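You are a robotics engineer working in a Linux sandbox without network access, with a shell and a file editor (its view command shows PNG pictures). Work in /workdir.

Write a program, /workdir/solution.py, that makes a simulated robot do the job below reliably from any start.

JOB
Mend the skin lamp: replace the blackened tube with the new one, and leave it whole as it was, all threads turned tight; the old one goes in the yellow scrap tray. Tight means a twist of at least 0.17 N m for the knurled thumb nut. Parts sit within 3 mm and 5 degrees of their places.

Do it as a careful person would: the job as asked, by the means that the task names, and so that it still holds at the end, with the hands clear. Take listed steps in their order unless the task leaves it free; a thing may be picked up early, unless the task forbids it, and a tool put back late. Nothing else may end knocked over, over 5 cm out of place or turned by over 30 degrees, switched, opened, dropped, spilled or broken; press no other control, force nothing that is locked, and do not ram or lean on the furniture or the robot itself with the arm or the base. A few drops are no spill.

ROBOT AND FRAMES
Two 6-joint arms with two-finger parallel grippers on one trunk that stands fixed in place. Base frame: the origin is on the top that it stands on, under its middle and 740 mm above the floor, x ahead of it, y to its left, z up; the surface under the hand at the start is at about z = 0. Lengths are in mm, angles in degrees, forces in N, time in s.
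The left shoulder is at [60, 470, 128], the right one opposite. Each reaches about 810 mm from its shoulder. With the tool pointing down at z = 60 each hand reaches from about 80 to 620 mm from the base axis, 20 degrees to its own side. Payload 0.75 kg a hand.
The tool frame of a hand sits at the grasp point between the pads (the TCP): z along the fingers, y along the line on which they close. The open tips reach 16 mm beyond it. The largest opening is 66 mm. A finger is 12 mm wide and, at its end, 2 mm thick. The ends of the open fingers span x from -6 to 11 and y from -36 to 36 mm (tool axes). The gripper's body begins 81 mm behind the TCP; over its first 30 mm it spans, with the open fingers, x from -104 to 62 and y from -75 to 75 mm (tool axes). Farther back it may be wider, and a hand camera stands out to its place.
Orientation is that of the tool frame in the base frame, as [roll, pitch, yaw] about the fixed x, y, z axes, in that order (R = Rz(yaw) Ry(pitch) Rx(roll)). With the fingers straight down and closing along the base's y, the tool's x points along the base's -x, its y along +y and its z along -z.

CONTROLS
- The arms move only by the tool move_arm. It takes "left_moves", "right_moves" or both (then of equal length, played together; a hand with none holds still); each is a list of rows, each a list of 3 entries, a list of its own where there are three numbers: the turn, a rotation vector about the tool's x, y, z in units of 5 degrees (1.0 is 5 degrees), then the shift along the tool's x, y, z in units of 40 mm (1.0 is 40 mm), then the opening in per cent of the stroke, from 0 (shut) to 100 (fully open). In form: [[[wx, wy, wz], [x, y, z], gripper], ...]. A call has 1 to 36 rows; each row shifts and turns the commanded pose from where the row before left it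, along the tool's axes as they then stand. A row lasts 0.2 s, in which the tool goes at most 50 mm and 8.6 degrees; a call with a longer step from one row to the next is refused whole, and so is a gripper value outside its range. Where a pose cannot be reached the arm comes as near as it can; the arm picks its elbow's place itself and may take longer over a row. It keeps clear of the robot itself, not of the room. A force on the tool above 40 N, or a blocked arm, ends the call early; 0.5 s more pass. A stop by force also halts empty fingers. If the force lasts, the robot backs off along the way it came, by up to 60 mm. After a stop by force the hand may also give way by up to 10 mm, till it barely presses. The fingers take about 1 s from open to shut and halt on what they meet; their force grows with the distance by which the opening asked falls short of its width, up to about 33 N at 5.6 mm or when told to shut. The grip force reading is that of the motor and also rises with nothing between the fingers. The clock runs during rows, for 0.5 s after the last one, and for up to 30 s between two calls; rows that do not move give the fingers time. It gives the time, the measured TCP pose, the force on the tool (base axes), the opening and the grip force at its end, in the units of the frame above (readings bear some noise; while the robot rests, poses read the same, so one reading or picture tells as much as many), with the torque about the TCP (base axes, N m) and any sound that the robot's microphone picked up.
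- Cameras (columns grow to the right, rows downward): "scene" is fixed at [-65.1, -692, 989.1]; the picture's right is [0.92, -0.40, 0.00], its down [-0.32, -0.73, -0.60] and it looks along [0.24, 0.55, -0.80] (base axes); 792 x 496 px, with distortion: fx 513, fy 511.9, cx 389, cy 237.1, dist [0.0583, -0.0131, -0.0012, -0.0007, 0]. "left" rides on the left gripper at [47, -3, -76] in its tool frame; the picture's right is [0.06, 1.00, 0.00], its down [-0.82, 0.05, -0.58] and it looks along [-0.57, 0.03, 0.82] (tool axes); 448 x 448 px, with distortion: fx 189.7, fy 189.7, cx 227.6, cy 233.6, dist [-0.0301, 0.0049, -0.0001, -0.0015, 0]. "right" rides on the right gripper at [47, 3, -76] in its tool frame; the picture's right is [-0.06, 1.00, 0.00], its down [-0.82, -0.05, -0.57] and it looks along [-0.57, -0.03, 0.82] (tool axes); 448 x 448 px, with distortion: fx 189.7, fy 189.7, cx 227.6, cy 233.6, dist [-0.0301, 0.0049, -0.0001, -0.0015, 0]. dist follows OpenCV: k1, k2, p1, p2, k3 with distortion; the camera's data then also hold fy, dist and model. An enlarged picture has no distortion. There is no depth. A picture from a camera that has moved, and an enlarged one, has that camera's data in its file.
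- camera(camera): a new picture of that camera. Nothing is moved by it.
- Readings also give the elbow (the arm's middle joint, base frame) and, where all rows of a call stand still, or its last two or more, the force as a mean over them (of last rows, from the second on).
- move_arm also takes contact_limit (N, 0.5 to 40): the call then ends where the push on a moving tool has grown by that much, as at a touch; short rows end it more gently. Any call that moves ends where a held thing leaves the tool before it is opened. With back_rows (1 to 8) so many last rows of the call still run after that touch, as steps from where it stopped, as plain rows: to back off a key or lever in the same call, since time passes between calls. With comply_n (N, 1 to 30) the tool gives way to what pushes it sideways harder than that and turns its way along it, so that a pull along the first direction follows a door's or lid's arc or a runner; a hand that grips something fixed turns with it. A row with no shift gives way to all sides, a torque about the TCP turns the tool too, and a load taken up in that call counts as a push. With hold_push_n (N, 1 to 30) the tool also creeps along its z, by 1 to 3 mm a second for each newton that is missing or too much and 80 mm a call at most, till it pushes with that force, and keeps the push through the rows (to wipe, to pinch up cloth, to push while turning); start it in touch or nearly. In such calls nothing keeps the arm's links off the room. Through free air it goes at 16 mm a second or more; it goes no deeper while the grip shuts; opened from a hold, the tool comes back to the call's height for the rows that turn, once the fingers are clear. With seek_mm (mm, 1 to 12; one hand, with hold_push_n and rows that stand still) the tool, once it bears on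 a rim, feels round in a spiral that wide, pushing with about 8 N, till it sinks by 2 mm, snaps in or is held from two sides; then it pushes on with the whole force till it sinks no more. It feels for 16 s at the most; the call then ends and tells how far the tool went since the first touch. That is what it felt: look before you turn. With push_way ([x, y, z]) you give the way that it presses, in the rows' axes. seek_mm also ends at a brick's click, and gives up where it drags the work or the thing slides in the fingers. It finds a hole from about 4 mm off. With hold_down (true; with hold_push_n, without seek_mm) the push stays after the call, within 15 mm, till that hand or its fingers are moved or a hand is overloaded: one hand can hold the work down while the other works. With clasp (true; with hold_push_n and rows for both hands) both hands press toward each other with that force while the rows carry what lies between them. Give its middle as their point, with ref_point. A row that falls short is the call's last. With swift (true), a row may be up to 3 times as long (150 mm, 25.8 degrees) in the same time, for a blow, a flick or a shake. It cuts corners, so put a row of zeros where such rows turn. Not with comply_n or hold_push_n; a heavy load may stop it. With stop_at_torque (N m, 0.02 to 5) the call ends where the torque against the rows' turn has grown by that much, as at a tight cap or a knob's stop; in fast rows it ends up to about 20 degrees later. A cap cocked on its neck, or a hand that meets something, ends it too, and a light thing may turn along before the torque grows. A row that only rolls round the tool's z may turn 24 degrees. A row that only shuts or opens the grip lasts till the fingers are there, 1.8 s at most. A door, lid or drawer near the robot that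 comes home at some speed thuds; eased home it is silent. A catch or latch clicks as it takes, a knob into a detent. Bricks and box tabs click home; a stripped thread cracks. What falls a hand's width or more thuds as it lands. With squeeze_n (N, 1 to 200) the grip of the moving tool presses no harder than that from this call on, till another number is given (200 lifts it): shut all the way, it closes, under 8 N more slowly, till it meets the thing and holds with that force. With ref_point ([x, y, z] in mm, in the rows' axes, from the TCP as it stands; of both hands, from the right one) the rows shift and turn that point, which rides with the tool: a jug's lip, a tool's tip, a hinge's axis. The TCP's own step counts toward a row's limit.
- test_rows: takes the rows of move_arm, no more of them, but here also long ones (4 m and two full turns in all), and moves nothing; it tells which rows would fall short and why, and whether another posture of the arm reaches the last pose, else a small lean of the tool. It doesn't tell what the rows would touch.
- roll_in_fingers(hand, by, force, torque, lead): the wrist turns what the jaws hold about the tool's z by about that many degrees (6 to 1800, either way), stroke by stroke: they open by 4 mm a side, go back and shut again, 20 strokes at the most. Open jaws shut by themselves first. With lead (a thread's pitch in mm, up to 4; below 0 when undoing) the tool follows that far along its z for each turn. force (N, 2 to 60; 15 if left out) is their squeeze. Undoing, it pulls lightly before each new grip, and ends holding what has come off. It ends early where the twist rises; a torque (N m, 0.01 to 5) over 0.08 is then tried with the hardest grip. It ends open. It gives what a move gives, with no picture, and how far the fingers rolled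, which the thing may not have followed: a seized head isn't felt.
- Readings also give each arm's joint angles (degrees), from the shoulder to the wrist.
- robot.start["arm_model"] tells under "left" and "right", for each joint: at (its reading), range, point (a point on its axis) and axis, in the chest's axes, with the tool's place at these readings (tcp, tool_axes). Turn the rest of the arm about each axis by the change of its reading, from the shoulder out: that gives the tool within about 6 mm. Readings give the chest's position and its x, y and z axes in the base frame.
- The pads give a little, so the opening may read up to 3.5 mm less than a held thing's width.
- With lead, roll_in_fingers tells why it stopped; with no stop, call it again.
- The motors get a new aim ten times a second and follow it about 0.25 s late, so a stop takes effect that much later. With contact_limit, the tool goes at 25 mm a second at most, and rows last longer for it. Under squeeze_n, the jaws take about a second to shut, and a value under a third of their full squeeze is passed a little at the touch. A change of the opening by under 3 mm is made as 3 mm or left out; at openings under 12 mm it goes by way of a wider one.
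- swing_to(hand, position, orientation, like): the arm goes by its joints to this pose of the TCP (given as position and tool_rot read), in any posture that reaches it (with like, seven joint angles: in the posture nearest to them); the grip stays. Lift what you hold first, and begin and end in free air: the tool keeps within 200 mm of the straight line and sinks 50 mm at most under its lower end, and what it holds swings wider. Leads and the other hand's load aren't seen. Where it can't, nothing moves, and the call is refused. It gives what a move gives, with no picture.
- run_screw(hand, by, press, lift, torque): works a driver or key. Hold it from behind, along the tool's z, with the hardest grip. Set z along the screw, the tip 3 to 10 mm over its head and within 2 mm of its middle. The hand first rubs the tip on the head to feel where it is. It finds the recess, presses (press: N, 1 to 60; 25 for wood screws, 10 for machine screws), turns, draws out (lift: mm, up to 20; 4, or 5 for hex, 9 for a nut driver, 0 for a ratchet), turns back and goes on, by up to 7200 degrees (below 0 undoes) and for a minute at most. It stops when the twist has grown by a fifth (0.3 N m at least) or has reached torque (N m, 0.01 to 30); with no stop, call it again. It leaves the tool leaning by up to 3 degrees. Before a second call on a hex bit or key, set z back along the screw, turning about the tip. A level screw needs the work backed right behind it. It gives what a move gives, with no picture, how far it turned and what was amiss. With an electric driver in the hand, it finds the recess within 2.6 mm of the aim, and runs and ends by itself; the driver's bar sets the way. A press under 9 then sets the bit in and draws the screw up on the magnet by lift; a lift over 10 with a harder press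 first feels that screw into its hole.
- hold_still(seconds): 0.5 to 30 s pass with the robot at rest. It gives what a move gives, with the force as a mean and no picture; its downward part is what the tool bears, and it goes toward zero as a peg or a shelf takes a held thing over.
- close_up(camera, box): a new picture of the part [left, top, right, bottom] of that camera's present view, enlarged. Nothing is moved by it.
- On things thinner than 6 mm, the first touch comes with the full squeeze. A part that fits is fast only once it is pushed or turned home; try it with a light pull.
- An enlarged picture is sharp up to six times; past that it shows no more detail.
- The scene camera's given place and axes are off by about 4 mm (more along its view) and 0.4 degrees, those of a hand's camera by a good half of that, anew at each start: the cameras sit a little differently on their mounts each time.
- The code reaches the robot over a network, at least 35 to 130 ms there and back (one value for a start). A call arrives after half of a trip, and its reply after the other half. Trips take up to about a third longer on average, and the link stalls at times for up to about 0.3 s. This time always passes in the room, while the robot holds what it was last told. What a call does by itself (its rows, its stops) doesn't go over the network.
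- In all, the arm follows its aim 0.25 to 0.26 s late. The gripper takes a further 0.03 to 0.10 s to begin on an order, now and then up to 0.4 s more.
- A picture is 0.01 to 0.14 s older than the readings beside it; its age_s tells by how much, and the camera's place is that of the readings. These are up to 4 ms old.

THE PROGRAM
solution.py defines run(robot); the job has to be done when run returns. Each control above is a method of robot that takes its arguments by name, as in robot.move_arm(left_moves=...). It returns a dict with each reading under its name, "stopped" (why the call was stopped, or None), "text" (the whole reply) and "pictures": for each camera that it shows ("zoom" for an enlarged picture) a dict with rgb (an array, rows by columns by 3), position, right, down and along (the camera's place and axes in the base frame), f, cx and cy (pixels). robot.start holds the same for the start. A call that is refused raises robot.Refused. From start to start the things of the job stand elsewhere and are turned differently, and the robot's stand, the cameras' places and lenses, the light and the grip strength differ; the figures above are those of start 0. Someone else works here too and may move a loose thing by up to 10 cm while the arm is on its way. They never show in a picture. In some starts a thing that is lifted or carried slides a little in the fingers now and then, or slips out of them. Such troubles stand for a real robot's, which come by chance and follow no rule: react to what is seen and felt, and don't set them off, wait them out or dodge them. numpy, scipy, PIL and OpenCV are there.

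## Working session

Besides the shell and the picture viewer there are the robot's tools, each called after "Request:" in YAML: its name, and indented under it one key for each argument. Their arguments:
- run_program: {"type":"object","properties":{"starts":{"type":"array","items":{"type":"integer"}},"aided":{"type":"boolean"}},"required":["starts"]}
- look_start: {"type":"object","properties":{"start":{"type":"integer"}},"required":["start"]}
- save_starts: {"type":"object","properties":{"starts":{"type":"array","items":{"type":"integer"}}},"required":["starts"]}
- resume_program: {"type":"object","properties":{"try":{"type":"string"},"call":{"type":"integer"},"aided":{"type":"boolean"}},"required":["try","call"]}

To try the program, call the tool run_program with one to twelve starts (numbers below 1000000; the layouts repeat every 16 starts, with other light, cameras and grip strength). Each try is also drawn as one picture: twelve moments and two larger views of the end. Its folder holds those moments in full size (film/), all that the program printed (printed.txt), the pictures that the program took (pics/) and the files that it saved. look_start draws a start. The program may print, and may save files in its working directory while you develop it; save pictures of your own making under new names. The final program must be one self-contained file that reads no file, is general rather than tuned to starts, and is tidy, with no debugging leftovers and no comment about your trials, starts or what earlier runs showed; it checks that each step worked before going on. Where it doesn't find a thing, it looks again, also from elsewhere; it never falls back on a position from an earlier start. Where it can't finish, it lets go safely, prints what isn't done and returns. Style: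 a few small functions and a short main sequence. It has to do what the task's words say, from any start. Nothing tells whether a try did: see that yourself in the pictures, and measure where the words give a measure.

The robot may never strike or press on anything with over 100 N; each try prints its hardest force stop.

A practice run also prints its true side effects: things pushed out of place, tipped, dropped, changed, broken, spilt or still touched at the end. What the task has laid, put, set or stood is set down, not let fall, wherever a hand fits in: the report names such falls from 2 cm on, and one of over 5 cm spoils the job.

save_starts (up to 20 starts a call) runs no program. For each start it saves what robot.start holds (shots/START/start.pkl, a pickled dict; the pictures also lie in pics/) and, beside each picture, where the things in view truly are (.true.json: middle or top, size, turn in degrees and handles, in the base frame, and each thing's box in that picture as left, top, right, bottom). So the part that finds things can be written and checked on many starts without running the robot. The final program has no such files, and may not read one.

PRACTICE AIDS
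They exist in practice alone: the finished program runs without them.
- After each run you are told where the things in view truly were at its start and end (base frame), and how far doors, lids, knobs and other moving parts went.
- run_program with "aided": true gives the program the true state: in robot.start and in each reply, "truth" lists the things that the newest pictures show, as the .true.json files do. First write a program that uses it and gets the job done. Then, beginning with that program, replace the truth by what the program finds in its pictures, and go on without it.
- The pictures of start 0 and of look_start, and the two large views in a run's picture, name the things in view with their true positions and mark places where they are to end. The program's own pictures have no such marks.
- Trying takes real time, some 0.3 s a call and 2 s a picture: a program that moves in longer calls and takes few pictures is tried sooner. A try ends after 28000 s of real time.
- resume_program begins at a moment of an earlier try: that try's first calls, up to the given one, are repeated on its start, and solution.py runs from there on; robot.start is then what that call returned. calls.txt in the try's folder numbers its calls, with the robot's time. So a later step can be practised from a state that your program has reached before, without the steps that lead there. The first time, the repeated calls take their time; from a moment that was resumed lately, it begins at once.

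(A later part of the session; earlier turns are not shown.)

```bash
cd /workdir && cat mk.sh && wc -l src/*.py && cat src/b_hand.py
```

```text
#!/bin/bash
cd /workdir; cat src/a_vision.py src/b_hand.py src/c_job.py > dev/sol.py
if [ "$1" = final ]; then cp dev/sol.py solution.py; else cat dev/sol.py dev/tail.py $1 > solution.py; fi
python -c "import solution" && wc -l dev/sol.py; rm -rf __pycache__
  300 src/a_vision.py
  375 src/b_hand.py
  467 src/c_job.py
 1142 total


class Thing:
    """Something to be found, with the least fit that counts as a find and its last known pose."""

    def __init__(self, name, model, count, share, height=0, slack=(20, 20, 8, 4, 4, 5), roam=110):
        self.name, self.model, self.count, self.share = name, model, count, share
        self.height, self.slack, self.roam = height, slack, roam
        self.pose, self.twins, self.is_level, self.is_lost = None, [], False, True

    def fits(self, view, guess, radius, turn):
        starts = search(view, self.model, guess, radius, np.arange(-turn, turn + 1, 5), 2 + radius // 150)
        return [fit(view, self.model, start, self.slack) for start in [guess] + starts]

    def locate(self, view, guess, radius, turn=0, strictness=.8):
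        """The thing's pose near the guess, or None; the places of its twins don't count."""
        share = strictness * self.share
        fits = [f for f in self.fits(view, guess, radius, turn) if f.count >= self.count and f.share >= share
                and all(norm(f.pose[:2, 3] - twin[:2]) > 25 for twin in self.twins)]
        return max(fits, key=lambda f: f.count).pose if fits else None

    def locate_held(self, view, guess):
        pose = self.locate(view, guess, 10)
        return guess if pose is None else pose


class Tube(Thing):
    """A tube, known also by how much darker it is at its ends; a loose one may lie askew on other things."""

    def __init__(self, name, model, share, darkening):
        super().__init__(name, model, 45, share, 10)
        self.darkening = darkening

    def fits(self, view, guess, radius, turn):
        fits = super().fits(view, guess, radius, turn)
        if radius > 20:
            fits += super().fits(view, shift(0, 0, 20) @ guess, radius, turn)
            skews = [frame(rot(0, *skew)) for skew in product((-9, 0, 9), repeat=2)]
            fits = [fit(view, self.model, found.pose @ skew, self.slack) for found in fits for skew in skews]
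        patches = [corners((x - 3, -3, 0), (x + 3, 3, 0)) for x in (0, -50, 50)]
        for found in fits:
            middle, *ends = np.median(sample(view.maps['light'], view.pixels(apply(found.pose, patches))), 1)
            if radius <= 20 or abs(middle - max(ends) - self.darkening) < .35 and found.pose[0, 3] < 520:
                yield found

    def locate_held(self, view, guess):
        """With the nearer cap out of view, the picture can't tell how far the tube has slid along."""
        pose = super().locate_held(view, guess)
        is_unsure = sample(view.blind, view.pixels(apply(guess, [-61 * X]))).any()
        return pose @ shift(is_unsure * (inv(pose) @ guess)[0, 3], 0, 0)


class Nut(Thing):
    """A nut that stands on its boss or on its head."""

    def __init__(self):
        super().__init__('nut', nut_edges, 30, .35, slack=(5, 5, 5, 1, 1, .1), roam=30)
        self.is_held_square = False

    def fits(self, view, guess, radius, turn):
        for start in [guess] + search(view, self.model, guess, radius, [0], .5):
            found = fit(view, self.model, start, self.slack)
            hole, top = (view.pixels(apply(found.pose, ring(radius, 16, 20)[0])) for radius in (2, 5.2))
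            is_pierced = sample(view.maps['light'], top).min() - np.median(sample(view.maps['light'], hole)) > .2
            if is_pierced and np.median(abs(sample(view.maps['warm'], top))) < .12:
                yield found

    def locate_held(self, view, guess):
        """The fingers hide its sides, so a tilt looks like a slide; its distance counts only while it sits square."""
        pose = super().locate_held(view, guess)
        slide, ray = guess[2, 3] - pose[2, 3], apply(pose, 16 * Z) - view.pose[:3, 3]
        return pose if self.is_held_square and slide > 2 else shift(*ray * slide / ray[2]) @ pose


class LyingNut(Thing):
    """A nut on its side, with its axis along x; it is known by its knurl."""

    def __init__(self):
        super().__init__('lying nut', None, 0, .05, roam=30)

    def fits(self, view, guess, radius, turn):
        points = plane(guess[:3, 3], 2 * radius + 60, .5, guess[2, 3] + 14)
        points, score, angle = (grid[60:-60, 60:-60] for grid in (points, *knurl_score(view, points)))
        score[points[..., 0] > 400] = -1  # the print on the things at the back looks alike
        for _ in range(6):
            best = np.unravel_index(score.argmax(), score.shape)
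            heading = angle[best] if self.is_lost else bearing(guess[:3, 0])
            yield Fit(frame(rot(0, 0, heading), points[best] - 14 * Z), score[best], score[best])
            score[norm(points - points[best], axis=2) < 15] = -1


# ---------------------------------------------------------------- hands

class Trouble(Exception):
    """What keeps a step from going on."""


OPEN, ARM_LENGTH, WORKING_REACH, LOOKOUT_HEIGHT, HIGH_CARRY = 66, 580, 555, 320, 135
DESCENT = 12  # the most that a row goes down
LEANING_HEIGHT = 180  # higher up the wrist can't lean
# Places to look for things, ahead of an arm's foot and inward from it.
LOOKOUTS = (110, 310), (240, 0), (240, 250), (200, -250), (380, -100), (200, 420), (140, 140), (100, 490), (0, 290)


class Hand:
    """One arm. Its pose is the reading, mended by the tilt and the sag that its camera has shown."""

    def __init__(self, robot, side, readings):
        self.robot, self.side, self.readings = robot, side, readings
        self.arm = robot.start['arm_model'][side]
        self.shoulder = np.array(self.arm['point'][1]) + readings['chest position']
        self.foot = self.shoulder[:2]
        self.tilt, self.sag, self.cast, self.opening = np.zeros(3), 0, 0, OPEN
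        self.eye = inv(self.pose) @ View(robot.start['pictures'][side]).pose
        self.load, self.held, self.heard = None, np.eye(4), ''

    def read(self, name):
        return np.array(self.readings[f'{self.side}_{name}'], float)

    def read_pose(self):
        return frame(Rotation.from_euler('xyz', self.read('tool_rot'), degrees=True).as_matrix(), self.read('position'))

    def azimuth(self, pose):
        return bearing(pose[:2, 3] - self.foot)

    def wrist(self, pose):
        """The angle of the last joint in a pose that points down."""
        return wrap(self.azimuth(pose) - bearing(pose[:3, 1]) + 90)

    def error(self, pose):
        return np.r_[0, 0, -self.sag, rot(0, 0, self.azimuth(pose)) @ self.tilt]

    @property
    def pose(self):
        return nudge(self.read_pose(), self.error(self.read_pose()))

    def is_at(self, goal, tolerance):
        miss = gap(goal, self.pose)
        return norm(miss[:2]) < tolerance and abs(miss[2]) < 4 and norm(miss[3:]) < 1.2 * tolerance

    def reaches(self, thing):
        return norm(thing.pose[:2, 3] - self.foot) < WORKING_REACH

    def within_reach(self, pose):
        """The pose, brought down and in as far as the arm's length demands."""
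        wrist = apply(pose, -200 * Z) - self.shoulder
        height = min(wrist[2], np.sqrt(max(ARM_LENGTH ** 2 - norm(wrist[:2]) ** 2, 170 ** 2)))
        out = min(norm(wrist[:2]), np.sqrt(ARM_LENGTH ** 2 - height ** 2))
        return shift(*np.r_[out * unit(wrist[:2]), height] - wrist) @ pose

    def jacobian(self):
        chain, columns = shift(*self.readings['chest position']), []
        for j in (0, 1, 3, 4, 5, 6):
            axis, point = chain[:3, :3] @ self.arm['axis'][j], apply(chain, self.arm['point'][j])
            columns.append(np.r_[np.radians(np.cross(axis, self.read('position') - point)), axis])
            turn = rot(*axis * (self.read('joint angles')[j] - self.arm['at'][j]))
            chain = frame(turn, point - turn @ point) @ chain
        return np.array(columns).T

    # Moving

    def play(self, steps, **options):
        """Run (turn, shift) steps in the tool's axes; tells whether one of the options stopped them."""
        rows = [[(turn / 5).tolist(), (way / 40).tolist(), 100 * self.opening / OPEN] for turn, way in steps]
        for first in range(0, len(rows), 36):
            reply = self.robot.move_arm(**{self.side + '_moves': rows[first:first + 36]}, **options)
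            self.readings.update(reply)
            self.heard += ''.join(line for line in reply['text'].splitlines() if line.startswith('heard'))
            if self.load and self.read('width') < 8:
                thing, self.load = self.load, None
                thing.pose, thing.is_lost = self.pose @ self.held, True
                raise Trouble(f'the {thing.name} slipped out of the fingers')
            if len(rows) > 1 and "robot's body" in reply['text']:
                self.play([(0 * Z, 20 * X @ self.pose[:3, :3])])
            if len(rows) > 1 and 'out of reach' in reply['text'] or reply['stopped'] and not options:
                raise Trouble(reply['stopped'] or f"the {self.side} arm can't get there")
            if reply['stopped']:
                return True
        return False

    def go(self, *path, step=30, **options):
        now, steps = self.read_pose(), []
        for goal in path:
            change = gap(nudge(goal, -self.error(goal)), now)
            count = 1 + int(max(norm(change[:3]) / step, norm(change[3:]) / 8, -change[2] / DESCENT))
            for _ in range(count):
                steps.append((change[3:] @ now[:3, :3] / count, change[:3] @ now[:3, :3] / count))
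                now = nudge(now, change / count)
        return self.play(steps, **options)

    def rise(self, height, step=10):
        self.go(self.within_reach(shift(0, 0, height) @ self.pose), step=step)

    def roll(self, angle, deeper=0, step=24, **options):
        count = 1 + int(abs(angle) / step)
        return self.play([(angle / count * Z, deeper / count * Z)] * count, **options)

    def face(self, pose):
        self.roll(self.wrist(pose) - self.read('joint angles')[6])

    def push(self, force, **options):
        self.play([(0 * Z, 0 * Z)] * 8, hold_push_n=force, **options)

    def ease(self):
        """Take a push off, so that the hand doesn't plunge when it lets go."""
        for _ in range(12):
            if self.read('contact_force')[2] > 5:
                self.rise(2.5)

    def travel(self, goal, height=100):
        """Go up, then across to above the goal, keeping off the arm's foot and within the wrist's range."""
        start, end = (shift(0, 0, max(height - T[2, 3], 0)) @ T for T in (self.pose, goal))
        start[2, 3] = max(start[2, 3], min(end[2, 3], LEANING_HEIGHT))
        turn = self.azimuth(end) - self.azimuth(start) - self.wrist(end) + self.wrist(start)
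        lean, way = rotvec(end @ inv(frame(rot(0, 0, turn)) @ start)), (end - start)[:2, 3]
        lean, climb = lean * (start[2, 3] <= LEANING_HEIGHT), max(end[2, 3] - start[2, 3], 0)
        path = [start] * 3
        for part in np.linspace(0, 1, 2 + int(max(norm(way) / 24, (abs(turn) + norm(lean)) / 7))):
            out = start[:2, 3] + part * way - self.foot
            place = np.r_[self.foot + unit(out) * max(norm(out), 185), start[2, 3] + part * climb]
            path.append(frame(rot(*part * lean) @ rot(0, 0, part * turn) @ start[:3, :3], place))
        self.go(*map(self.within_reach, path + [path[-1], end]))

    def settle(self, goal, tolerance):
        """Come to rest at the goal with every joint arriving from the same side, past its friction."""
        for _ in range(4):
            joints = self.jacobian()
            up = np.linalg.solve(joints, [0, 0, 12, 0, 0, 0])
            side = np.sign(up)
            side[[0, 3, 5]] = 1, -np.sign(joints[:3, 0] @ joints[:3, 3]), 1
            detour = joints @ (side * np.maximum(abs(up), 1.4))
            self.go(*[nudge(goal, detour * part) for part in (1, 1, .7, .4, .2, .07, 0)])
            if self.is_at(goal, tolerance):
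                return

    def lower(self, goal, beyond=12):
        """Feel the way down to the goal and beyond it; tells how far above it the hand came to bear."""
        short = np.inf
        for limit in (6, 8, 11, 12, 12, 12):  # the joints' friction can pass for a light touch
            self.go(shift(0, 0, -beyond) @ goal, step=2.5, contact_limit=limit)
            before, short = short, self.pose[2, 3] - goal[2, 3]
            if short < 2 or limit > 8 and before - short < 1:
                break
        return short

    # Gripping

    def jaws(self, opening):
        self.opening, self.load, self.held = opening, None, np.eye(4)
        self.roll(0)

    def grip(self, width):
        self.jaws(0)
        if not width - 4.5 < self.read('width') < width + 3:
            raise Trouble(f'the fingers shut to {self.read("width")} mm instead of {width} mm')

    def take(self, thing, width):
        self.grip(width)
        self.load, self.held = thing, inv(self.pose) @ thing.pose

    def release(self):
        self.ease()
        if self.load:
            self.load.pose = self.pose @ self.held
        self.jaws(min(max(self.opening, 1.2 * float(self.read('width')) + 7), OPEN))
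        self.rise(max(40, 100 - self.pose[2, 3]), step=5)

    # Seeing

    def view(self, box=None):
        """A picture, or an enlarged part of it, with the fingers hidden."""
        view = View(self.robot.close_up(camera=self.side, box=box)['pictures']['zoom'] if box
                    else self.robot.camera(camera=self.side)['pictures'][self.side], self.cast)
        view.pose = self.pose @ self.eye
        finger = np.r_[corners((-3, -1.5, 17), (9.5, 3, 17)), corners((-34, 7, -70), (27, 38, -70))]
        for side in (1, -1):
            view.hide(apply(self.pose, (finger + self.read('width') / 2 * Y) * [1, side, 1]))
        return view

    def calibrate(self):
        """Find where the camera sits on its mount from the fingers, and its colour cast from the table."""
        self.jaws(40)
        view = View(self.robot.close_up(camera=self.side, box=[130, 110, 330, 310])['pictures']['zoom'])
        view.pose = self.eye
        edges, slack = finger_edges(self.read('width')), (4, 4, 4, .15, .15, .15)
        guesses = [shift(*self.eye[:3, :3] @ off) for off in product((-4, 0, 4), (-4, 0, 4), (-8, 0, 8))]
        fingers = max((fit(view, lambda eye: edges, guess, slack) for guess in guesses), key=lambda f: f.count)
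        if fingers.share < .75:
            raise Trouble("the fingers don't show clearly")
        self.eye = inv(fingers.pose) @ self.eye
        self.jaws(OPEN)
        self.cast += np.median(self.view().maps['warm'][:200])

    def note(self, thing, pose):
        """Keep the pose that was seen; a thing that is known to stand level shows the hand's own error."""
        if thing.is_level:
            seen = inv(self.pose) @ pose
            self.tilt += rot(0, 0, -self.azimuth(self.pose)) @ np.degrees(np.cross(pose[:3, 2], Z))
            self.sag += (self.pose @ seen)[2, 3]
            pose = level(self.pose @ seen, 0)
        thing.pose, thing.is_lost = pose, False

    def sight(self, thing):
        """See afresh where the thing is, and how the load sits in the fingers."""
        view = self.view()
        if self.load:
            self.held = inv(self.pose) @ self.load.locate_held(view, self.pose @ self.held)
        for radius, turn, strictness in ((20, 5, 1.25), (thing.roam, 90, 1), (20, 5, .78)):
            pose = thing.locate(view, thing.pose, radius, turn, strictness)
            if pose is not None:
                self.note(thing, pose)
                return view
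        thing.is_lost = True
        raise Trouble(f"the {thing.name} isn't where it was")

    def look_down(self, place):
        if not self.load:
            self.opening = OPEN
        out = place[:2] - self.foot
        self.travel(down(0, (*self.foot + unit(out) * np.clip(norm(out), 185, 470), LOOKOUT_HEIGHT)))
        return self.view()

    def lookouts(self, thing):
        """The places to look down on: where the thing was last, then all over the arm's reach."""
        places = [self.foot + (ahead, -inward * np.sign(self.foot[1])) for ahead, inward in LOOKOUTS]
        return places if thing.pose is None else [thing.pose[:2, 3]] + places

    def find(self, thing):
        """Look all round for a sure sight of the thing, then for a fair one; it may lie on another."""
        for strictness, place in product((1.3, 1.15, 1), self.lookouts(thing)):
            view = self.look_down(place)
            for raised in (0, 25):
                pose = thing.locate(view, frame(rot(0, 0, 90), (*place, thing.height + raised)), 300, 90, strictness)
                if pose is not None:
                    return self.note(thing, pose)
        raise Trouble(f"the {thing.name} can't be found")

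    def line_up(self, thing, offset, hover, tolerance=1, height=100):
        """Hover over the pose that puts the load, or the bare tool, at this offset on the thing; give that pose."""
        if thing.is_lost:
            self.find(thing)
        if not self.load:
            self.jaws(OPEN)
        for tries in range(10):
            aim = shift(0, 0, hover) @ thing.pose @ offset @ inv(self.held)
            miss = gap(aim, self.pose)
            if tries and self.is_at(aim, tolerance * max(1, tries / 4)):
                return shift(0, 0, -hover) @ aim
            if norm(miss[:2]) > 25 or norm(miss[3:]) > 20:
                self.travel(aim, height)
            else:
                self.settle(aim, .7 * tolerance)
            self.sight(thing)
        raise Trouble(f"the hand doesn't come to rest over the {thing.name}")

    def reach(self, goal, opening, beyond=0, leeway=4.5):
        self.jaws(opening)
        if self.lower(goal, beyond) > leeway:
            raise Trouble('something is in the way of the fingers')

    def set_down(self, pose, height=100):
        goal = pose @ inv(self.held)
        self.travel(goal, height)
        self.go(shift(0, 0, 30) @ goal, step=15)
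        self.lower(goal)
        self.release()

    def back_off(self):
        if self.pose[2, 3] < 130:
            self.rise(40, step=5) if self.load else self.release()

    def stand_back(self):
        if self.load:
            self.set_down(self.load.pose, HIGH_CARRY)
        self.travel(down(0, (*self.foot + (240, 0), LOOKOUT_HEIGHT)))
```

```bash
cd /workdir && sed -n 1,330p src/c_job.py
```

```text
# ---------------------------------------------------------------- the job

STUDS, SEATS = (87, -87), (50, -50)  # along and across the lamp
NUT_WIDTH, NUT_HEIGHT, TUBE_WIDTH, HOOD_WIDTH = 24, 16, 16, 48
PAD = 3  # the middle of the fingertips, along the tool's x
STROKE, THREAD = 270, 2170  # degrees
FIRM_TWIST, LEAST_TWIST = .36, .28  # N m as read, with the wrist's friction in them
CELL, TRIES = 3, 12
# Ways to get at a nut in a nook: the hand's turn from the crowded side, its lean, and whether it drags the nut out.
APPROACHES = ((0, 18, False), (0, 36, False), (0, 30, True), (180, -25, False), (-50, 18, False), (50, 18, False),
              (180, -30, True))


def map_table(view, place, height=0):
    """Points round a place, which of them are in view, and which show bare table."""
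    points = plane(place, 70, CELL, height)
    pixels, near = view.pixels(points), norm(points[..., :2] - place[:2], axis=2) < 120
    light, warm = (blur(sample(view.maps[name], pixels), 1) for name in ('light', 'warm'))
    shown, smooth = sample(view.blind, pixels) == 0, np.hypot(*np.gradient(light)) < .06
    return points, shown, shown & smooth & (abs(warm - np.median(warm[near])) < .05)


def free_spot(hand, wishes, half_size):
    """The middle of a bare patch of table, as near as can be to one of the wishes."""
    patch = np.ones(2 * np.array(half_size) // CELL + 1, np.uint8)
    for wish in np.array(wishes):
        points, _, bare = map_table(hand.look_down(wish), wish)
        out = norm(points[..., :2] - hand.foot, axis=2)
        free = (cv2.erode(bare.astype(np.uint8), patch, borderValue=0) > 0) & (out > 220) & (out < WORKING_REACH - 30)
        if free.any():
            return frame(rot(0, 0, 90), min(points[free], key=lambda point: norm(point[:2] - wish[:2])))
    raise Trouble('there is no bare patch of table')


def find_clearing(hand):
    return free_spot(hand, hand.foot + [(240, -270), (360, -250), (330, -100), (80, -270)], (100, 125))


def crowded_side(view, place):
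    """The bearing from a nut's place toward the trunk, or toward what stands closest round it."""
    if norm(place[:2]) < 100:
        return bearing(-place)
    points, shown, bare = map_table(view, place, place[2] + 12)
    ways = (points - place)[shown & ~bare][:, :2]
    distances = norm(ways, axis=1)
    return bearing((ways[distances > 26] / distances[distances > 26, None] ** 4).sum(0))


def turn_toward(hand, thing, heading, period):
    """Turn the thing's frame by whole periods, as near to the heading as the wrist can follow."""
    poses = [thing.pose @ frame(rot(0, 0, turn)) for turn in range(0, 360, period)]
    thing.pose = min((pose for pose in poses if abs(hand.wrist(pose)) < 158),
                     key=lambda pose: abs(wrap(bearing(pose[:3, 0]) - heading)))


def is_upside_down(hand, nut):
    """Set the fingertips on the nut's head and feel for a boss between them."""
    goal = hand.line_up(nut, down(0, (PAD, 0, 26)), 18, .8)
    hand.jaws(19)
    hand.lower(goal)
    hand.jaws(0)
    width = hand.read('width')
    hand.release()
    if width > 18:
        raise Trouble('the fingertips missed the top of the nut')
    return width > 8


def move_nut(hand, nut, spot, leans, turn=0):
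    """Carry the nut to the spot; where the hand's lean changes on the way, the nut is tipped over."""
    before, after = (down(0, 9 * Z, lean) @ shift(-PAD, 0, -10) for lean in leans)
    hand.reach(hand.line_up(nut, before, 50, 1.5), NUT_WIDTH + 14, 3, 7)
    hand.jaws(0)
    hand.take(nut, NUT_HEIGHT if hand.read('width') < 19 else NUT_WIDTH)
    hand.set_down(frame(rot(0, 0, hand.azimuth(spot) + turn), spot[:3, 3]) @ after @ hand.held, 50 if turn else 100)


def drag_nut(hand, nut, height, lean):
    """Draw the nut out of a nook with the shut fingertips on top of it."""
    ahead = np.sign(lean)
    hand.reach(hand.line_up(nut, down(0, (3 * ahead, 0, height + 3), lean) @ shift(-PAD, 0, -16), 50, 1.5), 0, 12, 8)
    way = shift(*-55 * ahead * nut.pose[:3, 0])
    hand.go(shift(0, 0, -3) @ way @ hand.pose, step=4, contact_limit=15)
    hand.rise(70, step=5)
    nut.pose = way @ nut.pose


class Job:
    """The steps; each of them can be begun anew after a trouble."""

    def __init__(self, robot):
        readings = dict(robot.start)
        self.hands = self.left, self.right = Hand(robot, 'left', readings), Hand(robot, 'right', readings)
        self.troubles = Trouble, robot.Refused
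        self.lamp = Thing('lamp', cover_edges, 60, .55)
        self.cover = Thing('cover', cover_edges, 60, .55, -22)
        self.tray = Thing('tray', tray_edges, 35, .6)
        self.new_tube = Tube('new tube', tube_edges, .65, 0)
        self.old_tube = Tube('old tube', old_tube_edges, .45, 1)
        self.nuts = {stud: Nut() for stud in STUDS}
        self.lamp.is_level = self.tray.is_level = True
        self.on_stud, self.tries, self.approaches = set(STUDS), 0, 0
        self.seat = self.spot = self.clearing = None

    def attempt(self, step, *args):
        for self.tries in range(TRIES):
            try:
                step(*args)
                return True
            except self.troubles as trouble:
                print(f'{step.__name__}: {trouble}')
            for hand in self.hands:
                with suppress(*self.troubles):
                    hand.back_off()
                    if hand is self.left and hand.load is not self.old_tube:
                        hand.stand_back()
        return False

    def clear_hands(self):
        for hand in self.hands:
            hand.stand_back()

    def survey(self):
        hand, lamp = self.right, self.lamp
        for each in self.hands:
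            each.look_down(each.foot + (240, -115 - 20 * self.tries))
            each.calibrate()
        self.clearing = find_clearing(hand)
        hand.line_up(lamp, down(0, (-8 * self.tries, 0, 130)), 0, 10)
        view = hand.sight(lamp)
        ends = [[(along, seat + side, 34) for along in (-52, -46, -40) for side in (-4, 0, 4)] for seat in SEATS]
        light = sample(view.maps['light'], view.pixels(apply(lamp.pose, ends))).mean(1)
        if np.ptp(light) < .25:
            raise Trouble('neither tube looks blackened')
        self.seat = SEATS[light.argmin()]
        self.find_tube(hand, self.new_tube)

    # Nuts

    def facing(self, stud):
        """The heading on the lamp at which the camera sees the cover from above the stud."""
        return self.right.wrist(self.lamp.pose @ down(0, (stud, 0, 0))) - 155 if stud > 0 else 0

    def straddle_nut(self, stud, ahead=0, height=66):
        """See that the nut is on its stud and bring the fingers down beside it; tells its height over the cover."""
        hand, lamp, nut = self.right, self.lamp, self.nuts[stud]
        goal = hand.line_up(lamp, down(self.facing(stud), (stud + ahead, 0, height)), 24)
        nut.pose = lamp.pose @ shift(stud, 0, 48)
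        seen = nut.locate(hand.view(), nut.pose, 3)
        if seen is None or norm(gap(seen, nut.pose)[:2]) > 5:
            self.on_stud.discard(stud)
            nut.is_lost = True
            raise Trouble("the nut isn't on its stud")
        hand.reach(goal, NUT_WIDTH + 10)
        return seen[2, 3] - 45

    def stroke(self, angle, **options):
        """Take a new grip on the nut and turn it, above 0 to tighten; tells how far it went."""
        hand, start = self.right, -np.sign(angle) * STROKE / 2
        hand.ease()
        hand.jaws(NUT_WIDTH + 10)
        hand.roll(start - hand.read('joint angles')[6], np.clip(1.5 * (hand.pose[2, 3] - 66), -5, 1.8))
        hand.grip(NUT_WIDTH)
        hand.roll(angle, angle / 360, **options)
        return hand.read('joint angles')[6] - start

    def undo_nut(self, stud):
        hand, lamp, nut = self.right, self.lamp, self.nuts[stud]
        self.straddle_nut(stud)
        self.stroke(-30, step=5, hold_push_n=10)
        for _ in range(THREAD // STROKE + 1):
            self.stroke(-STROKE)
        nut.pose, nut.is_lost = frame(lamp.pose, apply(hand.pose, (0, 0, 16))), False
        hand.jaws(NUT_WIDTH + 10)
        hand.face(nut.pose @ down(self.facing(stud)))
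        hand.take(nut, NUT_WIDTH)
        gripped = hand.pose
        hand.rise(25, step=4)
        hand.sight(lamp)
        if (hand.pose @ hand.held)[2, 3] < 55:
            hand.lower(gripped)
            hand.release()
            raise Trouble('the nut is still on its thread')

    def spot_nut(self, hand, place, stud, strictness):
        """Look down on the place for a nut that stands or lies on the cover or on the table."""
        lamp = self.lamp.locate(hand.look_down(place), self.lamp.pose, self.lamp.roam, 90, 1.25)
        lamp = self.lamp.pose if lamp is None else lamp
        view = hand.view([135, 30, 315, 210])
        view.hide(np.r_[ring(62, 0, 12)[0], ring(62, 40, 12)[0]])  # the trunk's foot
        for each in self.on_stud:
            view.hide(apply(lamp, ring(13, 63, 8)[0] + each * X))
        other = apply(lamp, -stud * X) if -stud in self.on_stud else self.nuts[-stud].pose[:3, 3]
        for nut, height, least in ((Nut(), 45, 1), (LyingNut(), 45, 4), (Nut(), 0, 1), (LyingNut(), 0, strictness)):
            nut.twins = [other] if isinstance(nut, Nut) else [other, *apply(self.new_tube.pose, [66 * X, -66 * X])]
            if not height:
                view.hide(apply(lamp, corners((100, 76, 45), (-100, -76, 0))))
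            pose = nut.locate(view, frame(rot(0, 0, 90), (*place, height)), 170, 0, least)
            if pose is not None and (not height or (abs(inv(lamp) @ pose)[:2, 3] < (97, 71)).all()):
                if norm((inv(lamp) @ pose)[:2, 3] - (stud, 0)) < 6:
                    self.on_stud.add(stud)
                    raise Trouble('the nut is on its stud after all')
                hand.note(nut, level(pose, pose[2, 3]))
                return nut

    def find_nut(self, stud):
        """Search for a lost nut; gives it as it stands or lies, and the side on which it is crowded."""
        for strictness, hand in product((4, 3, 2), (self.right, self.left)):
            self.clear_hands()
            for place in hand.lookouts(self.nuts[stud]):
                found = self.spot_nut(hand, place, stud, strictness)
                if found:
                    self.nuts[stud].pose = found.pose
                    return found, crowded_side(hand.view(), found.pose[:3, 3])
        raise Trouble("the nut can't be found")

    def stand_up_nut(self, stud):
        """Bring a lost nut to the clearing, and tip it over there till it stands on its boss."""
        left, right, nut, is_free = self.left, self.right, self.nuts[stud], False
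        for _ in range(9):
            found, crowded = self.find_nut(stud)
            stands, is_clear = isinstance(found, Nut), norm(gap(found.pose, self.clearing)[:2]) < 60
            turn, lean, drags = APPROACHES[self.approaches % len(APPROACHES)]
            self.approaches += not is_clear
            heading = 90 if is_free or is_clear else crowded + turn
            wrist = apply(down(heading, found.pose[:3, 3], lean), -200 * Z)
            hand, other = (left, right) if wrist[1] > 20 else (right, left)
            other.stand_back()
            turn_toward(hand, found, heading, 5 if stands else 180 if is_clear else 90)
            if is_clear and stands and not is_upside_down(hand, found):
                return hand.note(nut, found.pose)
            if is_clear:
                move_nut(hand, found, self.clearing, (-32, 50), 68)
            elif drags and found.pose[2, 3] < 20:
                drag_nut(hand, found, NUT_HEIGHT if stands else NUT_WIDTH, lean)
            else:
                move_nut(hand, found, self.clearing if hand is right else self.nut_spot(left, max(STUDS)), (lean, lean))
                is_free = True
            nut.pose, self.approaches = found.pose, 0
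        raise Trouble("the nut doesn't come to stand on its boss")

    def nut_spot(self, hand, stud):
        return free_spot(hand, apply(self.lamp.pose, [(1.75 * stud, -55, 0), (stud, -130, 0)]), (36, 36))

    def pick_nut(self, stud):
        """Take up a loose nut with the fingertips on the table, so that they end level with its boss."""
        hand, nut = self.right, self.nuts[stud]
        if hand.load:
            hand.set_down(hand.load.pose)
        if nut.is_lost or self.tries > 1:
            self.stand_up_nut(stud)
        nut.pose = level(nut.pose, nut.pose[2, 3])
        hand.reach(hand.line_up(nut, down(0, (PAD, 0, 17)), 27, .8), NUT_WIDTH + 10, 12, 8)
        nut.pose[2, 3] = hand.pose[2, 3] - 16
        hand.take(nut, NUT_WIDTH)

    def take_off_nut(self, stud):
        hand, nut = self.right, self.nuts[stud]
        if hand.load is not nut:
            self.spot = self.nut_spot(hand, stud)
            self.undo_nut(stud) if stud in self.on_stud else self.pick_nut(stud)
        hand.set_down(self.spot, 82)
        self.on_stud.discard(stud)
        hand.sight(nut)

    def put_on_nut(self, stud):
        """Try light touches round the aim till the nut drops over the stud; rubbing would tilt it."""
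        hand, nut = self.right, self.nuts[stud]
        self.pick_nut(stud)
        nut.is_held_square = True
        self.on_stud.add(stud)  # the first place to look, should it slip out
        for x, y, _ in np.r_[np.zeros((2, 3)), ring(1.1, 0, 3)[0], -ring(1.1, 0, 3)[0]]:
            aim = frame(rot(0, 0, self.facing(stud)), (stud, 0, 51)) @ shift(x + .4, y, 0)
            goal = hand.line_up(self.lamp, aim, 8, .6, 95)
            nut.is_held_square = False
            if hand.lower(goal) < 2.2:
                return hand.release()
            hand.rise(15, step=5)
        raise Trouble("the nut doesn't go onto its stud")

    def run_down_nut(self, stud):
        if self.right.load or stud not in self.on_stud:
            self.put_on_nut(stud)
        self.straddle_nut(stud)
        to_go = THREAD - 80 - self.stroke(STROKE, step=16, stop_at_torque=.15, hold_push_n=5)
        for _ in range(THREAD // STROKE + 2):
            if to_go > 15:
                to_go -= self.stroke(min(to_go, STROKE), step=16, stop_at_torque=.15)
        self.right.release()

    def tighten_nut(self, stud):
        hand, twists = self.right, []
        if self.straddle_nut(stud, PAD, 68) > 3.5:
            hand.release()
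            self.take_off_nut(stud)
            self.run_down_nut(stud)
            raise Trouble("the nut hadn't taken its thread")
        hand.face(self.lamp.pose @ down(0, (stud, 0, 0)))
        hand.grip(NUT_WIDTH)
        while len(twists) < 36 and sum(twist > .2 for twist in twists) < 10 and sum(twists[-2:]) < 2 * FIRM_TWIST:
            hand.roll(4, ref_point=[PAD, 0, 0])
            twists.append(hand.read('moment')[2])
        hand.release()
        if sum(twists[-2:]) < 2 * FIRM_TWIST and np.mean(twists[-6:]) < LEAST_TWIST:
            raise Trouble("the nut isn't tight yet")

    # Cover

    def pick_cover(self):
        hand = self.right
        hand.reach(hand.line_up(self.cover, down(0, (PAD, 0, 65)), 25, height=HIGH_CARRY), OPEN)
        hand.take(self.cover, HOOD_WIDTH)
        hand.rise(60, step=4)

    def take_off_cover(self):
        hand = self.right
        if not hand.load:
            self.clearing = find_clearing(hand)
            if self.cover.pose is None:
                hand.note(self.cover, self.lamp.pose)
            self.pick_cover()
        hand.set_down(self.clearing @ shift(0, 0, -22), HIGH_CARRY)
        hand.sight(self.cover)
        self.lamp.model = body_edges

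    def put_on_cover(self):
        hand, lamp = self.right, self.lamp
        if hand.load:  # it hides the lamp
```

```bash
cd /workdir && sed -n 330,470p src/c_job.py; cat dev/sz.py; cat dev/x7.py; cat dev/tail.py
```

```text
        if hand.load:  # it hides the lamp
            self.take_off_cover()
            hand.find(lamp)
        self.pick_cover()
        lens = Thing('lens', lens_edges, 40, .3, slack=(8, 8, 1, .05, .05, 3))
        hand.note(lens, lamp.pose)
        goal = hand.line_up(lens, np.eye(4), 26, .6, HIGH_CARRY)
        if hand.lower(goal) > 3:
            hand.push(10)
        if hand.pose[2, 3] - goal[2, 3] > 3:
            hand.push(10, seek_mm=4)
        if hand.pose[2, 3] - goal[2, 3] > 3:
            raise Trouble("the cover doesn't go over the studs")
        hand.release()
        hand.sight(self.cover)
        if abs(self.cover.pose[2, 3] - lens.pose[2, 3]) > 4:
            raise Trouble("the cover doesn't sit on the lamp")
        lamp.model, lamp.pose = cover_edges, level(self.cover.pose, 0)

    # Tubes

    def find_tube(self, hand, tube):
        tube.twins = apply(self.lamp.pose, [(0, -self.seat, 0), (69, 0, 0), (-69, 0, 0)])  # and the pairs of cradles
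        hand.find(tube)
        tube.pose = level(tube.pose, max(tube.pose[2, 3], 8))

    def pick_tube(self, hand, tube):
        """Take up a loose tube where no packing lies beside it, leaning away from what it may lie against."""
        turn_toward(hand, tube, hand.azimuth(tube.pose) / 2, 180)
        hand.line_up(tube, down(0), 80, 5)
        view = hand.sight(tube)
        places, wish = np.arange(-32, 33, 4), (-8, -8, -28, 16)[self.tries % 4]
        prints = [[(along + x, y, -4) for x in (-10, -5, 0, 5, 10) for y in (-22, -15, 15, 22)] for along in places]
        cardboard = (sample(view.maps['warm'], view.pixels(apply(tube.pose, prints))) > .15).mean(1)
        along = places[(cardboard + .003 * abs(places - wish)).argmin()]
        is_far = tube.pose[0, 3] > 330
        wall = X if is_far else unit(gap(self.lamp.pose, tube.pose)[:3])
        lean, height, spare = (30, 12, 5) if self.tries in (3, 5, 6, 8) else (12 * is_far, 8, 14)
        tube.pose = tube.pose @ frame(rot(lean * wall @ tube.pose[:3, 1], 0, 0))
        goal = hand.line_up(tube, down(0, (along + PAD, 0, height)), 35, 1 + .2 * self.tries)
        hand.reach(goal, TUBE_WIDTH + spare, 3, 16 if self.tries else 4.5)
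        hand.take(tube, TUBE_WIDTH)
        hand.rise(40, step=5)

    def pull_out_tube(self):
        """The right hand holds the lamp down while the left one pulls."""
        left, right, lamp = self.left, self.right, self.lamp
        if 'pop' in left.heard:
            return
        left.find(self.tray)
        grip = down(180, (40, self.seat, 30), 16) @ shift(-PAD, 0, -8)
        left.line_up(lamp, shift(70, 0, 90) @ grip, 0, 10)
        prop = down(-165, (-78, .42 * self.seat, 14), -7) @ shift(-PAD, 0, -16)
        right.reach(right.line_up(lamp, prop, 50, 1.5, 130), 0, 12)
        left.reach(left.line_up(lamp, grip, 30), TUBE_WIDTH + 14)
        for force in (10, 18, 22):
            right.push(force)
        left.note(self.old_tube, lamp.pose @ shift(0, self.seat, 30))
        left.take(self.old_tube, TUBE_WIDTH)
        gripped = left.pose
        for _ in range(20):
            left.rise(4, step=3)
            if 'pop' in left.heard:
                return
        left.lower(gripped)
        left.release()
        raise Trouble("the old tube doesn't come out")

    def is_scrapped(self):
        return (abs(inv(self.tray.pose) @ self.old_tube.pose)[:3, 3] < (12 + 3 * self.tries, 45, 22)).all()

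    def hand_over_tube(self):
        """The right hand brings the old tube within the left one's reach."""
        hand, tube = self.right, self.old_tube
        spot = free_spot(hand, apply(self.lamp.pose, [(115, -125, 0)]), (24, 80)) @ shift(0, 0, 8)
        self.find_tube(hand, tube)
        if not self.left.reaches(tube):
            self.pick_tube(hand, tube)
            hand.set_down(spot)
        hand.stand_back()

    def scrap_tube(self):
        hand, tube = self.left, self.old_tube
        self.right.back_off()
        if not hand.load:
            self.clear_hands()
            if hand.reaches(tube):
                self.find_tube(hand, tube)
            if not hand.reaches(tube):
                self.hand_over_tube()
                self.find_tube(hand, tube)
            if self.is_scrapped():
                return
            self.pick_tube(hand, tube)
        hand.rise(30)
        end = 0 if abs(hand.wrist(self.tray.pose @ inv(hand.held))) < 90 else 180
        goal = hand.line_up(self.tray, frame(rot(0, 0, end), 12 * Z), 45, 2)
        if hand.lower(goal) > 12:
            raise Trouble("the old tube doesn't reach the tray's floor")
        hand.release()
        hand.sight(tube)
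        if not self.is_scrapped():
            raise Trouble("the old tube doesn't lie in the tray")

    def put_in_tube(self):
        hand = self.right
        if hand.load and self.tries % 2 == 0:  # for a fresh grip
            hand.stand_back()
        if not hand.load:
            self.find_tube(hand, self.new_tube)
            self.pick_tube(hand, self.new_tube)
        goal = hand.line_up(self.lamp, shift(0, self.seat, 30), 22, .7)
        hand.heard = ''
        if hand.lower(goal) < 4:
            for force in (12, 18, 24, 30):
                if 'snap' not in hand.heard:
                    hand.push(force)
        if 'snap' not in hand.heard:
            raise Trouble("the new tube doesn't snap in")
        hand.release()

    def sight_lamp(self):
        self.right.line_up(self.lamp, down(0, (PAD, 0, 100)), 0, 5)


def plan(job):
    return [(job.survey,), *[(job.take_off_nut, stud) for stud in STUDS], (job.take_off_cover,),
            (job.pull_out_tube,), (job.scrap_tube,), (job.clear_hands,), (job.put_in_tube,), (job.sight_lamp,),
            (job.put_on_cover,), *[(step, stud) for stud in STUDS for step in (job.run_down_nut, job.tighten_nut)]]


def run(robot):
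    job = Job(robot)
    steps = plan(job)
    while steps and job.attempt(*steps[0]):
        del steps[0]
    job.attempt(job.clear_hands)
    print('Not done: ' + ', '.join(step.__name__ for step, *_ in steps) if steps else 'The lamp is mended.')
import re,glob,sys,numpy as np
R={'undo_nut':[],'run_down_nut':[]}
for f in sorted(glob.glob('runs/*/trace.txt')):
    if int(f.split('/')[1][:3])<int(sys.argv[1]): continue
    cur=None
    for l in open(f):
        m=re.search(r'sag ([-0-9.]+)',l)
        if m: sag=float(m.group(1)); cur=None
        m=re.search(r'r roll<stroke<(\w+) \[[-0-9.]+, [-0-9.]+, ([-0-9.]+)\]',l)
        if m:
            if cur is None: cur=[]; R[m.group(1)].append((f,cur))
            cur.append(float(m.group(2))-sag)
for k,v in R.items():
    A=np.array([c[:16] for f,c in v if len(c)>=16]); print(k,len(A))
    for q in (0,5,50,95,100): print(q,np.percentile(A,q,axis=0).round(1).tolist())
_run0 = _run
def _run(robot):
    rng = np.random.default_rng(int(robot.start['pictures']['scene']['rgb'].sum()))
    events = [('take_off_nut', (87,)), ('take_off_nut', (-87,)), ('run_down_nut', (87,)), ('run_down_nut', (-87,))]
    todo = [events[i] for i in sorted(rng.choice(4, 2, replace=False))]; say('drops', todo)
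    travel = Hand.travel
    def slipping(hand, goal, height=100):
        if not hand.load or STATES[-1][1:3] not in todo: return travel(hand, goal, height)
        todo.remove(STATES[-1][1:3]); P = hand.pose; part = rng.uniform(-.3, .95)
        if part > 0: travel(hand, frame(P, (*(P[:2, 3] + part ** 1.5 * (goal - P)[:2, 3]), max(height, P[2, 3]))), height)
        elif P[2, 3] < 60: hand.rise(40)
        say('DROP', hand.load.name, hand.pose[:3, 3]); hand.opening = min(66, float(hand.read('width')) + 12); hand.roll(0); hand.rise(25); hand.opening = 0; hand.roll(0)
    Hand.travel = slipping
    _run0(robot)
_plan = plan
def plan(job): return [s for s in _plan(job) if 'nut' in s[0].__name__ or s[0].__name__ == 'survey']


# ================= development wrapper =================
import re, time, pickle, traceback, sys
np.set_printoptions(precision=2, suppress=True, linewidth=220)
LOG, OUT, VIEWS = [], [], []
def say(*a): OUT.append(' '.join(str(x) for x in a))
class Logged:
    def __init__(s, r): s.r = r; s.start = r.start; s.Refused = r.Refused; LOG.append(('start', {}, r.start))
    def __getattr__(s, n):
        f = getattr(s.r, n)
        def g(**k):
            o = f(**k); LOG.append((n, k, o))
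            if n == 'move_arm':
                sd = 'left' if 'left_moves' in k else 'right'; fr = sys._getframe(2); names = []
                while fr and len(names) < 3:
                    if fr.f_code.co_name != 'wrapped': names.append(fr.f_code.co_name)
                    fr = fr.f_back
                extra = [l for l in o['text'].split('\n') if not l.startswith(('left_', 'right_', 'chest', 'clock', 'stop')) and 'allow a turn' not in l]
                say(f'  #{len(LOG)-1}', o['clock'], sd[0], '<'.join(names), o[sd + '_position'], 'J', o[sd + '_joint angles'][6], 'F', o[sd + '_contact_force'], 'Mz', o[sd + '_moment'][2], 'w', o[sd + '_width'], {a: b for a, b in k.items() if 'moves' not in a} or '', re.sub(r'stopped in (row \d+) .*?: (.{30}).*', r'\1 \2', o['stopped'] or ''), extra or '')
            return o
        return g
KEY = {'lamp': 'body', 'lens': 'body', 'old tube': 'blackened', 'lying nut': 'nut'}
def truths(name):
    t = LOG[-1][2].get('truth') or []
    return [(o['centre'], o['yaw'], o.get('tilt')) for o in t if KEY.get(name, name) in o['name'] and 'centre' in o]
def trace(owner, name, after=None):
    f = getattr(owner, name)
    def wrapped(*a, **k):
        if not after: say(f'== {name}', [x for x in a[1:] if isinstance(x, (int, float))], f'#{len(LOG)-1}')
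        r = f(*a, **k)
        if after: after(r, *a, **k)
        return r
    wrapped.__name__, wrapped.__doc__ = f.__name__, f.__doc__
    setattr(owner, name, wrapped)
FITS = []
def _keep(f):
    def fits(*a): FITS[:] = f(*a); return list(FITS)
    return fits
for _c in (Thing, Tube, Nut, LyingNut): _c.fits = _keep(_c.fits)
def p6(T): return np.r_[T[:3, 3], np.degrees(T[2, :2]), bearing(T[:3, 0])].round(1).tolist()
def located(r, thing, view, guess, radius, *a):
    F = sorted(FITS, key=lambda f: -f.count); VIEWS.append((len(LOG) - 1, thing.name, getattr(thing.model, '__name__', ''), view.pose, guess, r, cv2.imencode('.png', view.blind)[1]))
    say(f'  @{len(LOG)-1}', thing.name, radius, None if r is None else p6(r), [(int(f.count), round(float(f.share), 2)) for f in F if f is F[0] or norm(gap(f.pose, F[0].pose)) > 3][:2], truths(thing.name))
trace(Thing, 'locate', located)
trace(Hand, 'lower', lambda r, h, *a, **k: say('  short', round(r, 1), gap(h.pose, a[0])))
trace(Hand, 'line_up', lambda r, h, t, o, hover, *a, **k: say('  lined', t.name, gap(h.pose, shift(0, 0, hover) @ r), 'tilt', h.tilt, 'sag', round(h.sag, 1), 'held', p6(h.held)))
for _n, _f in list(vars(Job).items()):
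    if callable(_f) and not _n.startswith('_') and _n not in ('facing', 'stroke', 'attempt'): trace(Job, _n)
_init = Trouble.__init__
def _trouble(s, *a): _init(s, *a); say('!! TROUBLE', a, f'#{len(LOG)-1}')
Trouble.__init__ = _trouble
STATES = []
_attempt = Job.attempt
def _snap(job):
    def th(t): return {k: (v.__name__ if k == 'model' else v) for k, v in vars(t).items()}
    things = dict(lamp=job.lamp, cover=job.cover, tray=job.tray, new_tube=job.new_tube, old_tube=job.old_tube, a=job.nuts[87], b=job.nuts[-87])
    return things, dict(things={k: th(t) for k, t in things.items()}, job={k: getattr(job, k) for k in ('on_stud', 'seat', 'spot', 'clearing')},
        hands=[{k: ([n for n, t in things.items() if t is h.load] if k == 'load' else getattr(h, k)) for k in ('tilt', 'sag', 'cast', 'opening', 'eye', 'load', 'held', 'heard')} for h in job.hands])
def attempt(job, step, *a):
    STATES.append((len(LOG) - 1, step.__name__, a, pickle.dumps(_snap(job)[1]))); return _attempt(job, step, *a)
Job.attempt = attempt
def save_log():
    out = []
    for n, k, r in LOG:
        r = dict(r)
        r['pictures'] = {c: dict(p, rgb=cv2.imencode('.png', p['rgb'])[1]) for c, p in (r.get('pictures') or {}).items() if n != 'move_arm'}
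        out.append((n, k, r))
    data = pickle.dumps(out)
    for i in range(0, len(data), 30000000): open(f'log{i // 30000000:02d}.part', 'wb').write(data[i:i + 30000000])
def load_log(folder):
    import glob
    L = pickle.loads(b''.join(open(f, 'rb').read() for f in sorted(glob.glob(f'/workdir/runs/{folder}/log*.part'))))
    for n, k, r in L:
        for p in r['pictures'].values(): p['rgb'] = cv2.imdecode(p['rgb'], 1)
    return L
def restore(robot, folder, call):
    L = load_log(folder); robot.start = dict(L[0][2])
    job = Job(robot); job.left.readings.update([r for n, k, r in L[:call + 1] if 'right_position' in r][-1])
    c, name, a, st = [s for s in pickle.load(open(f'/workdir/runs/{folder}/states.pkl', 'rb')) if s[0] <= call][-1]; st = pickle.loads(st); things = _snap(job)[0]
    for k, t in things.items(): t.pose, t.is_lost = st['things'][k]['pose'], st['things'][k]['is_lost']
    job.lamp.model = globals()[st['things']['lamp']['model']]; vars(job).update(st['job'])
    for h, d in zip(job.hands, st['hands']): vars(h).update(d); h.load = things[d['load'][0]] if d['load'] else None
    steps = plan(job); i = [(s[0].__name__, s[1:]) for s in steps].index((name, a))
    return job, steps[i:]
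_run = run
def run(robot):
    t = time.time()
    try: _run(Logged(robot))
    except Exception as e: say(traceback.format_exc()); print('EXC', repr(e)[:150], [f.name for f in traceback.extract_tb(e.__traceback__) if f.name not in ('wrapped', 'run')])
    finally:
        print('calls', len(LOG) - 1, 'real', round(time.time() - t))
        pickle.dump(STATES, open('states.pkl', 'wb')); save_log(); pickle.dump(VIEWS, open('views.pkl', 'wb')); open('trace.txt', 'w').write('\n'.join(OUT) + '\n')
```

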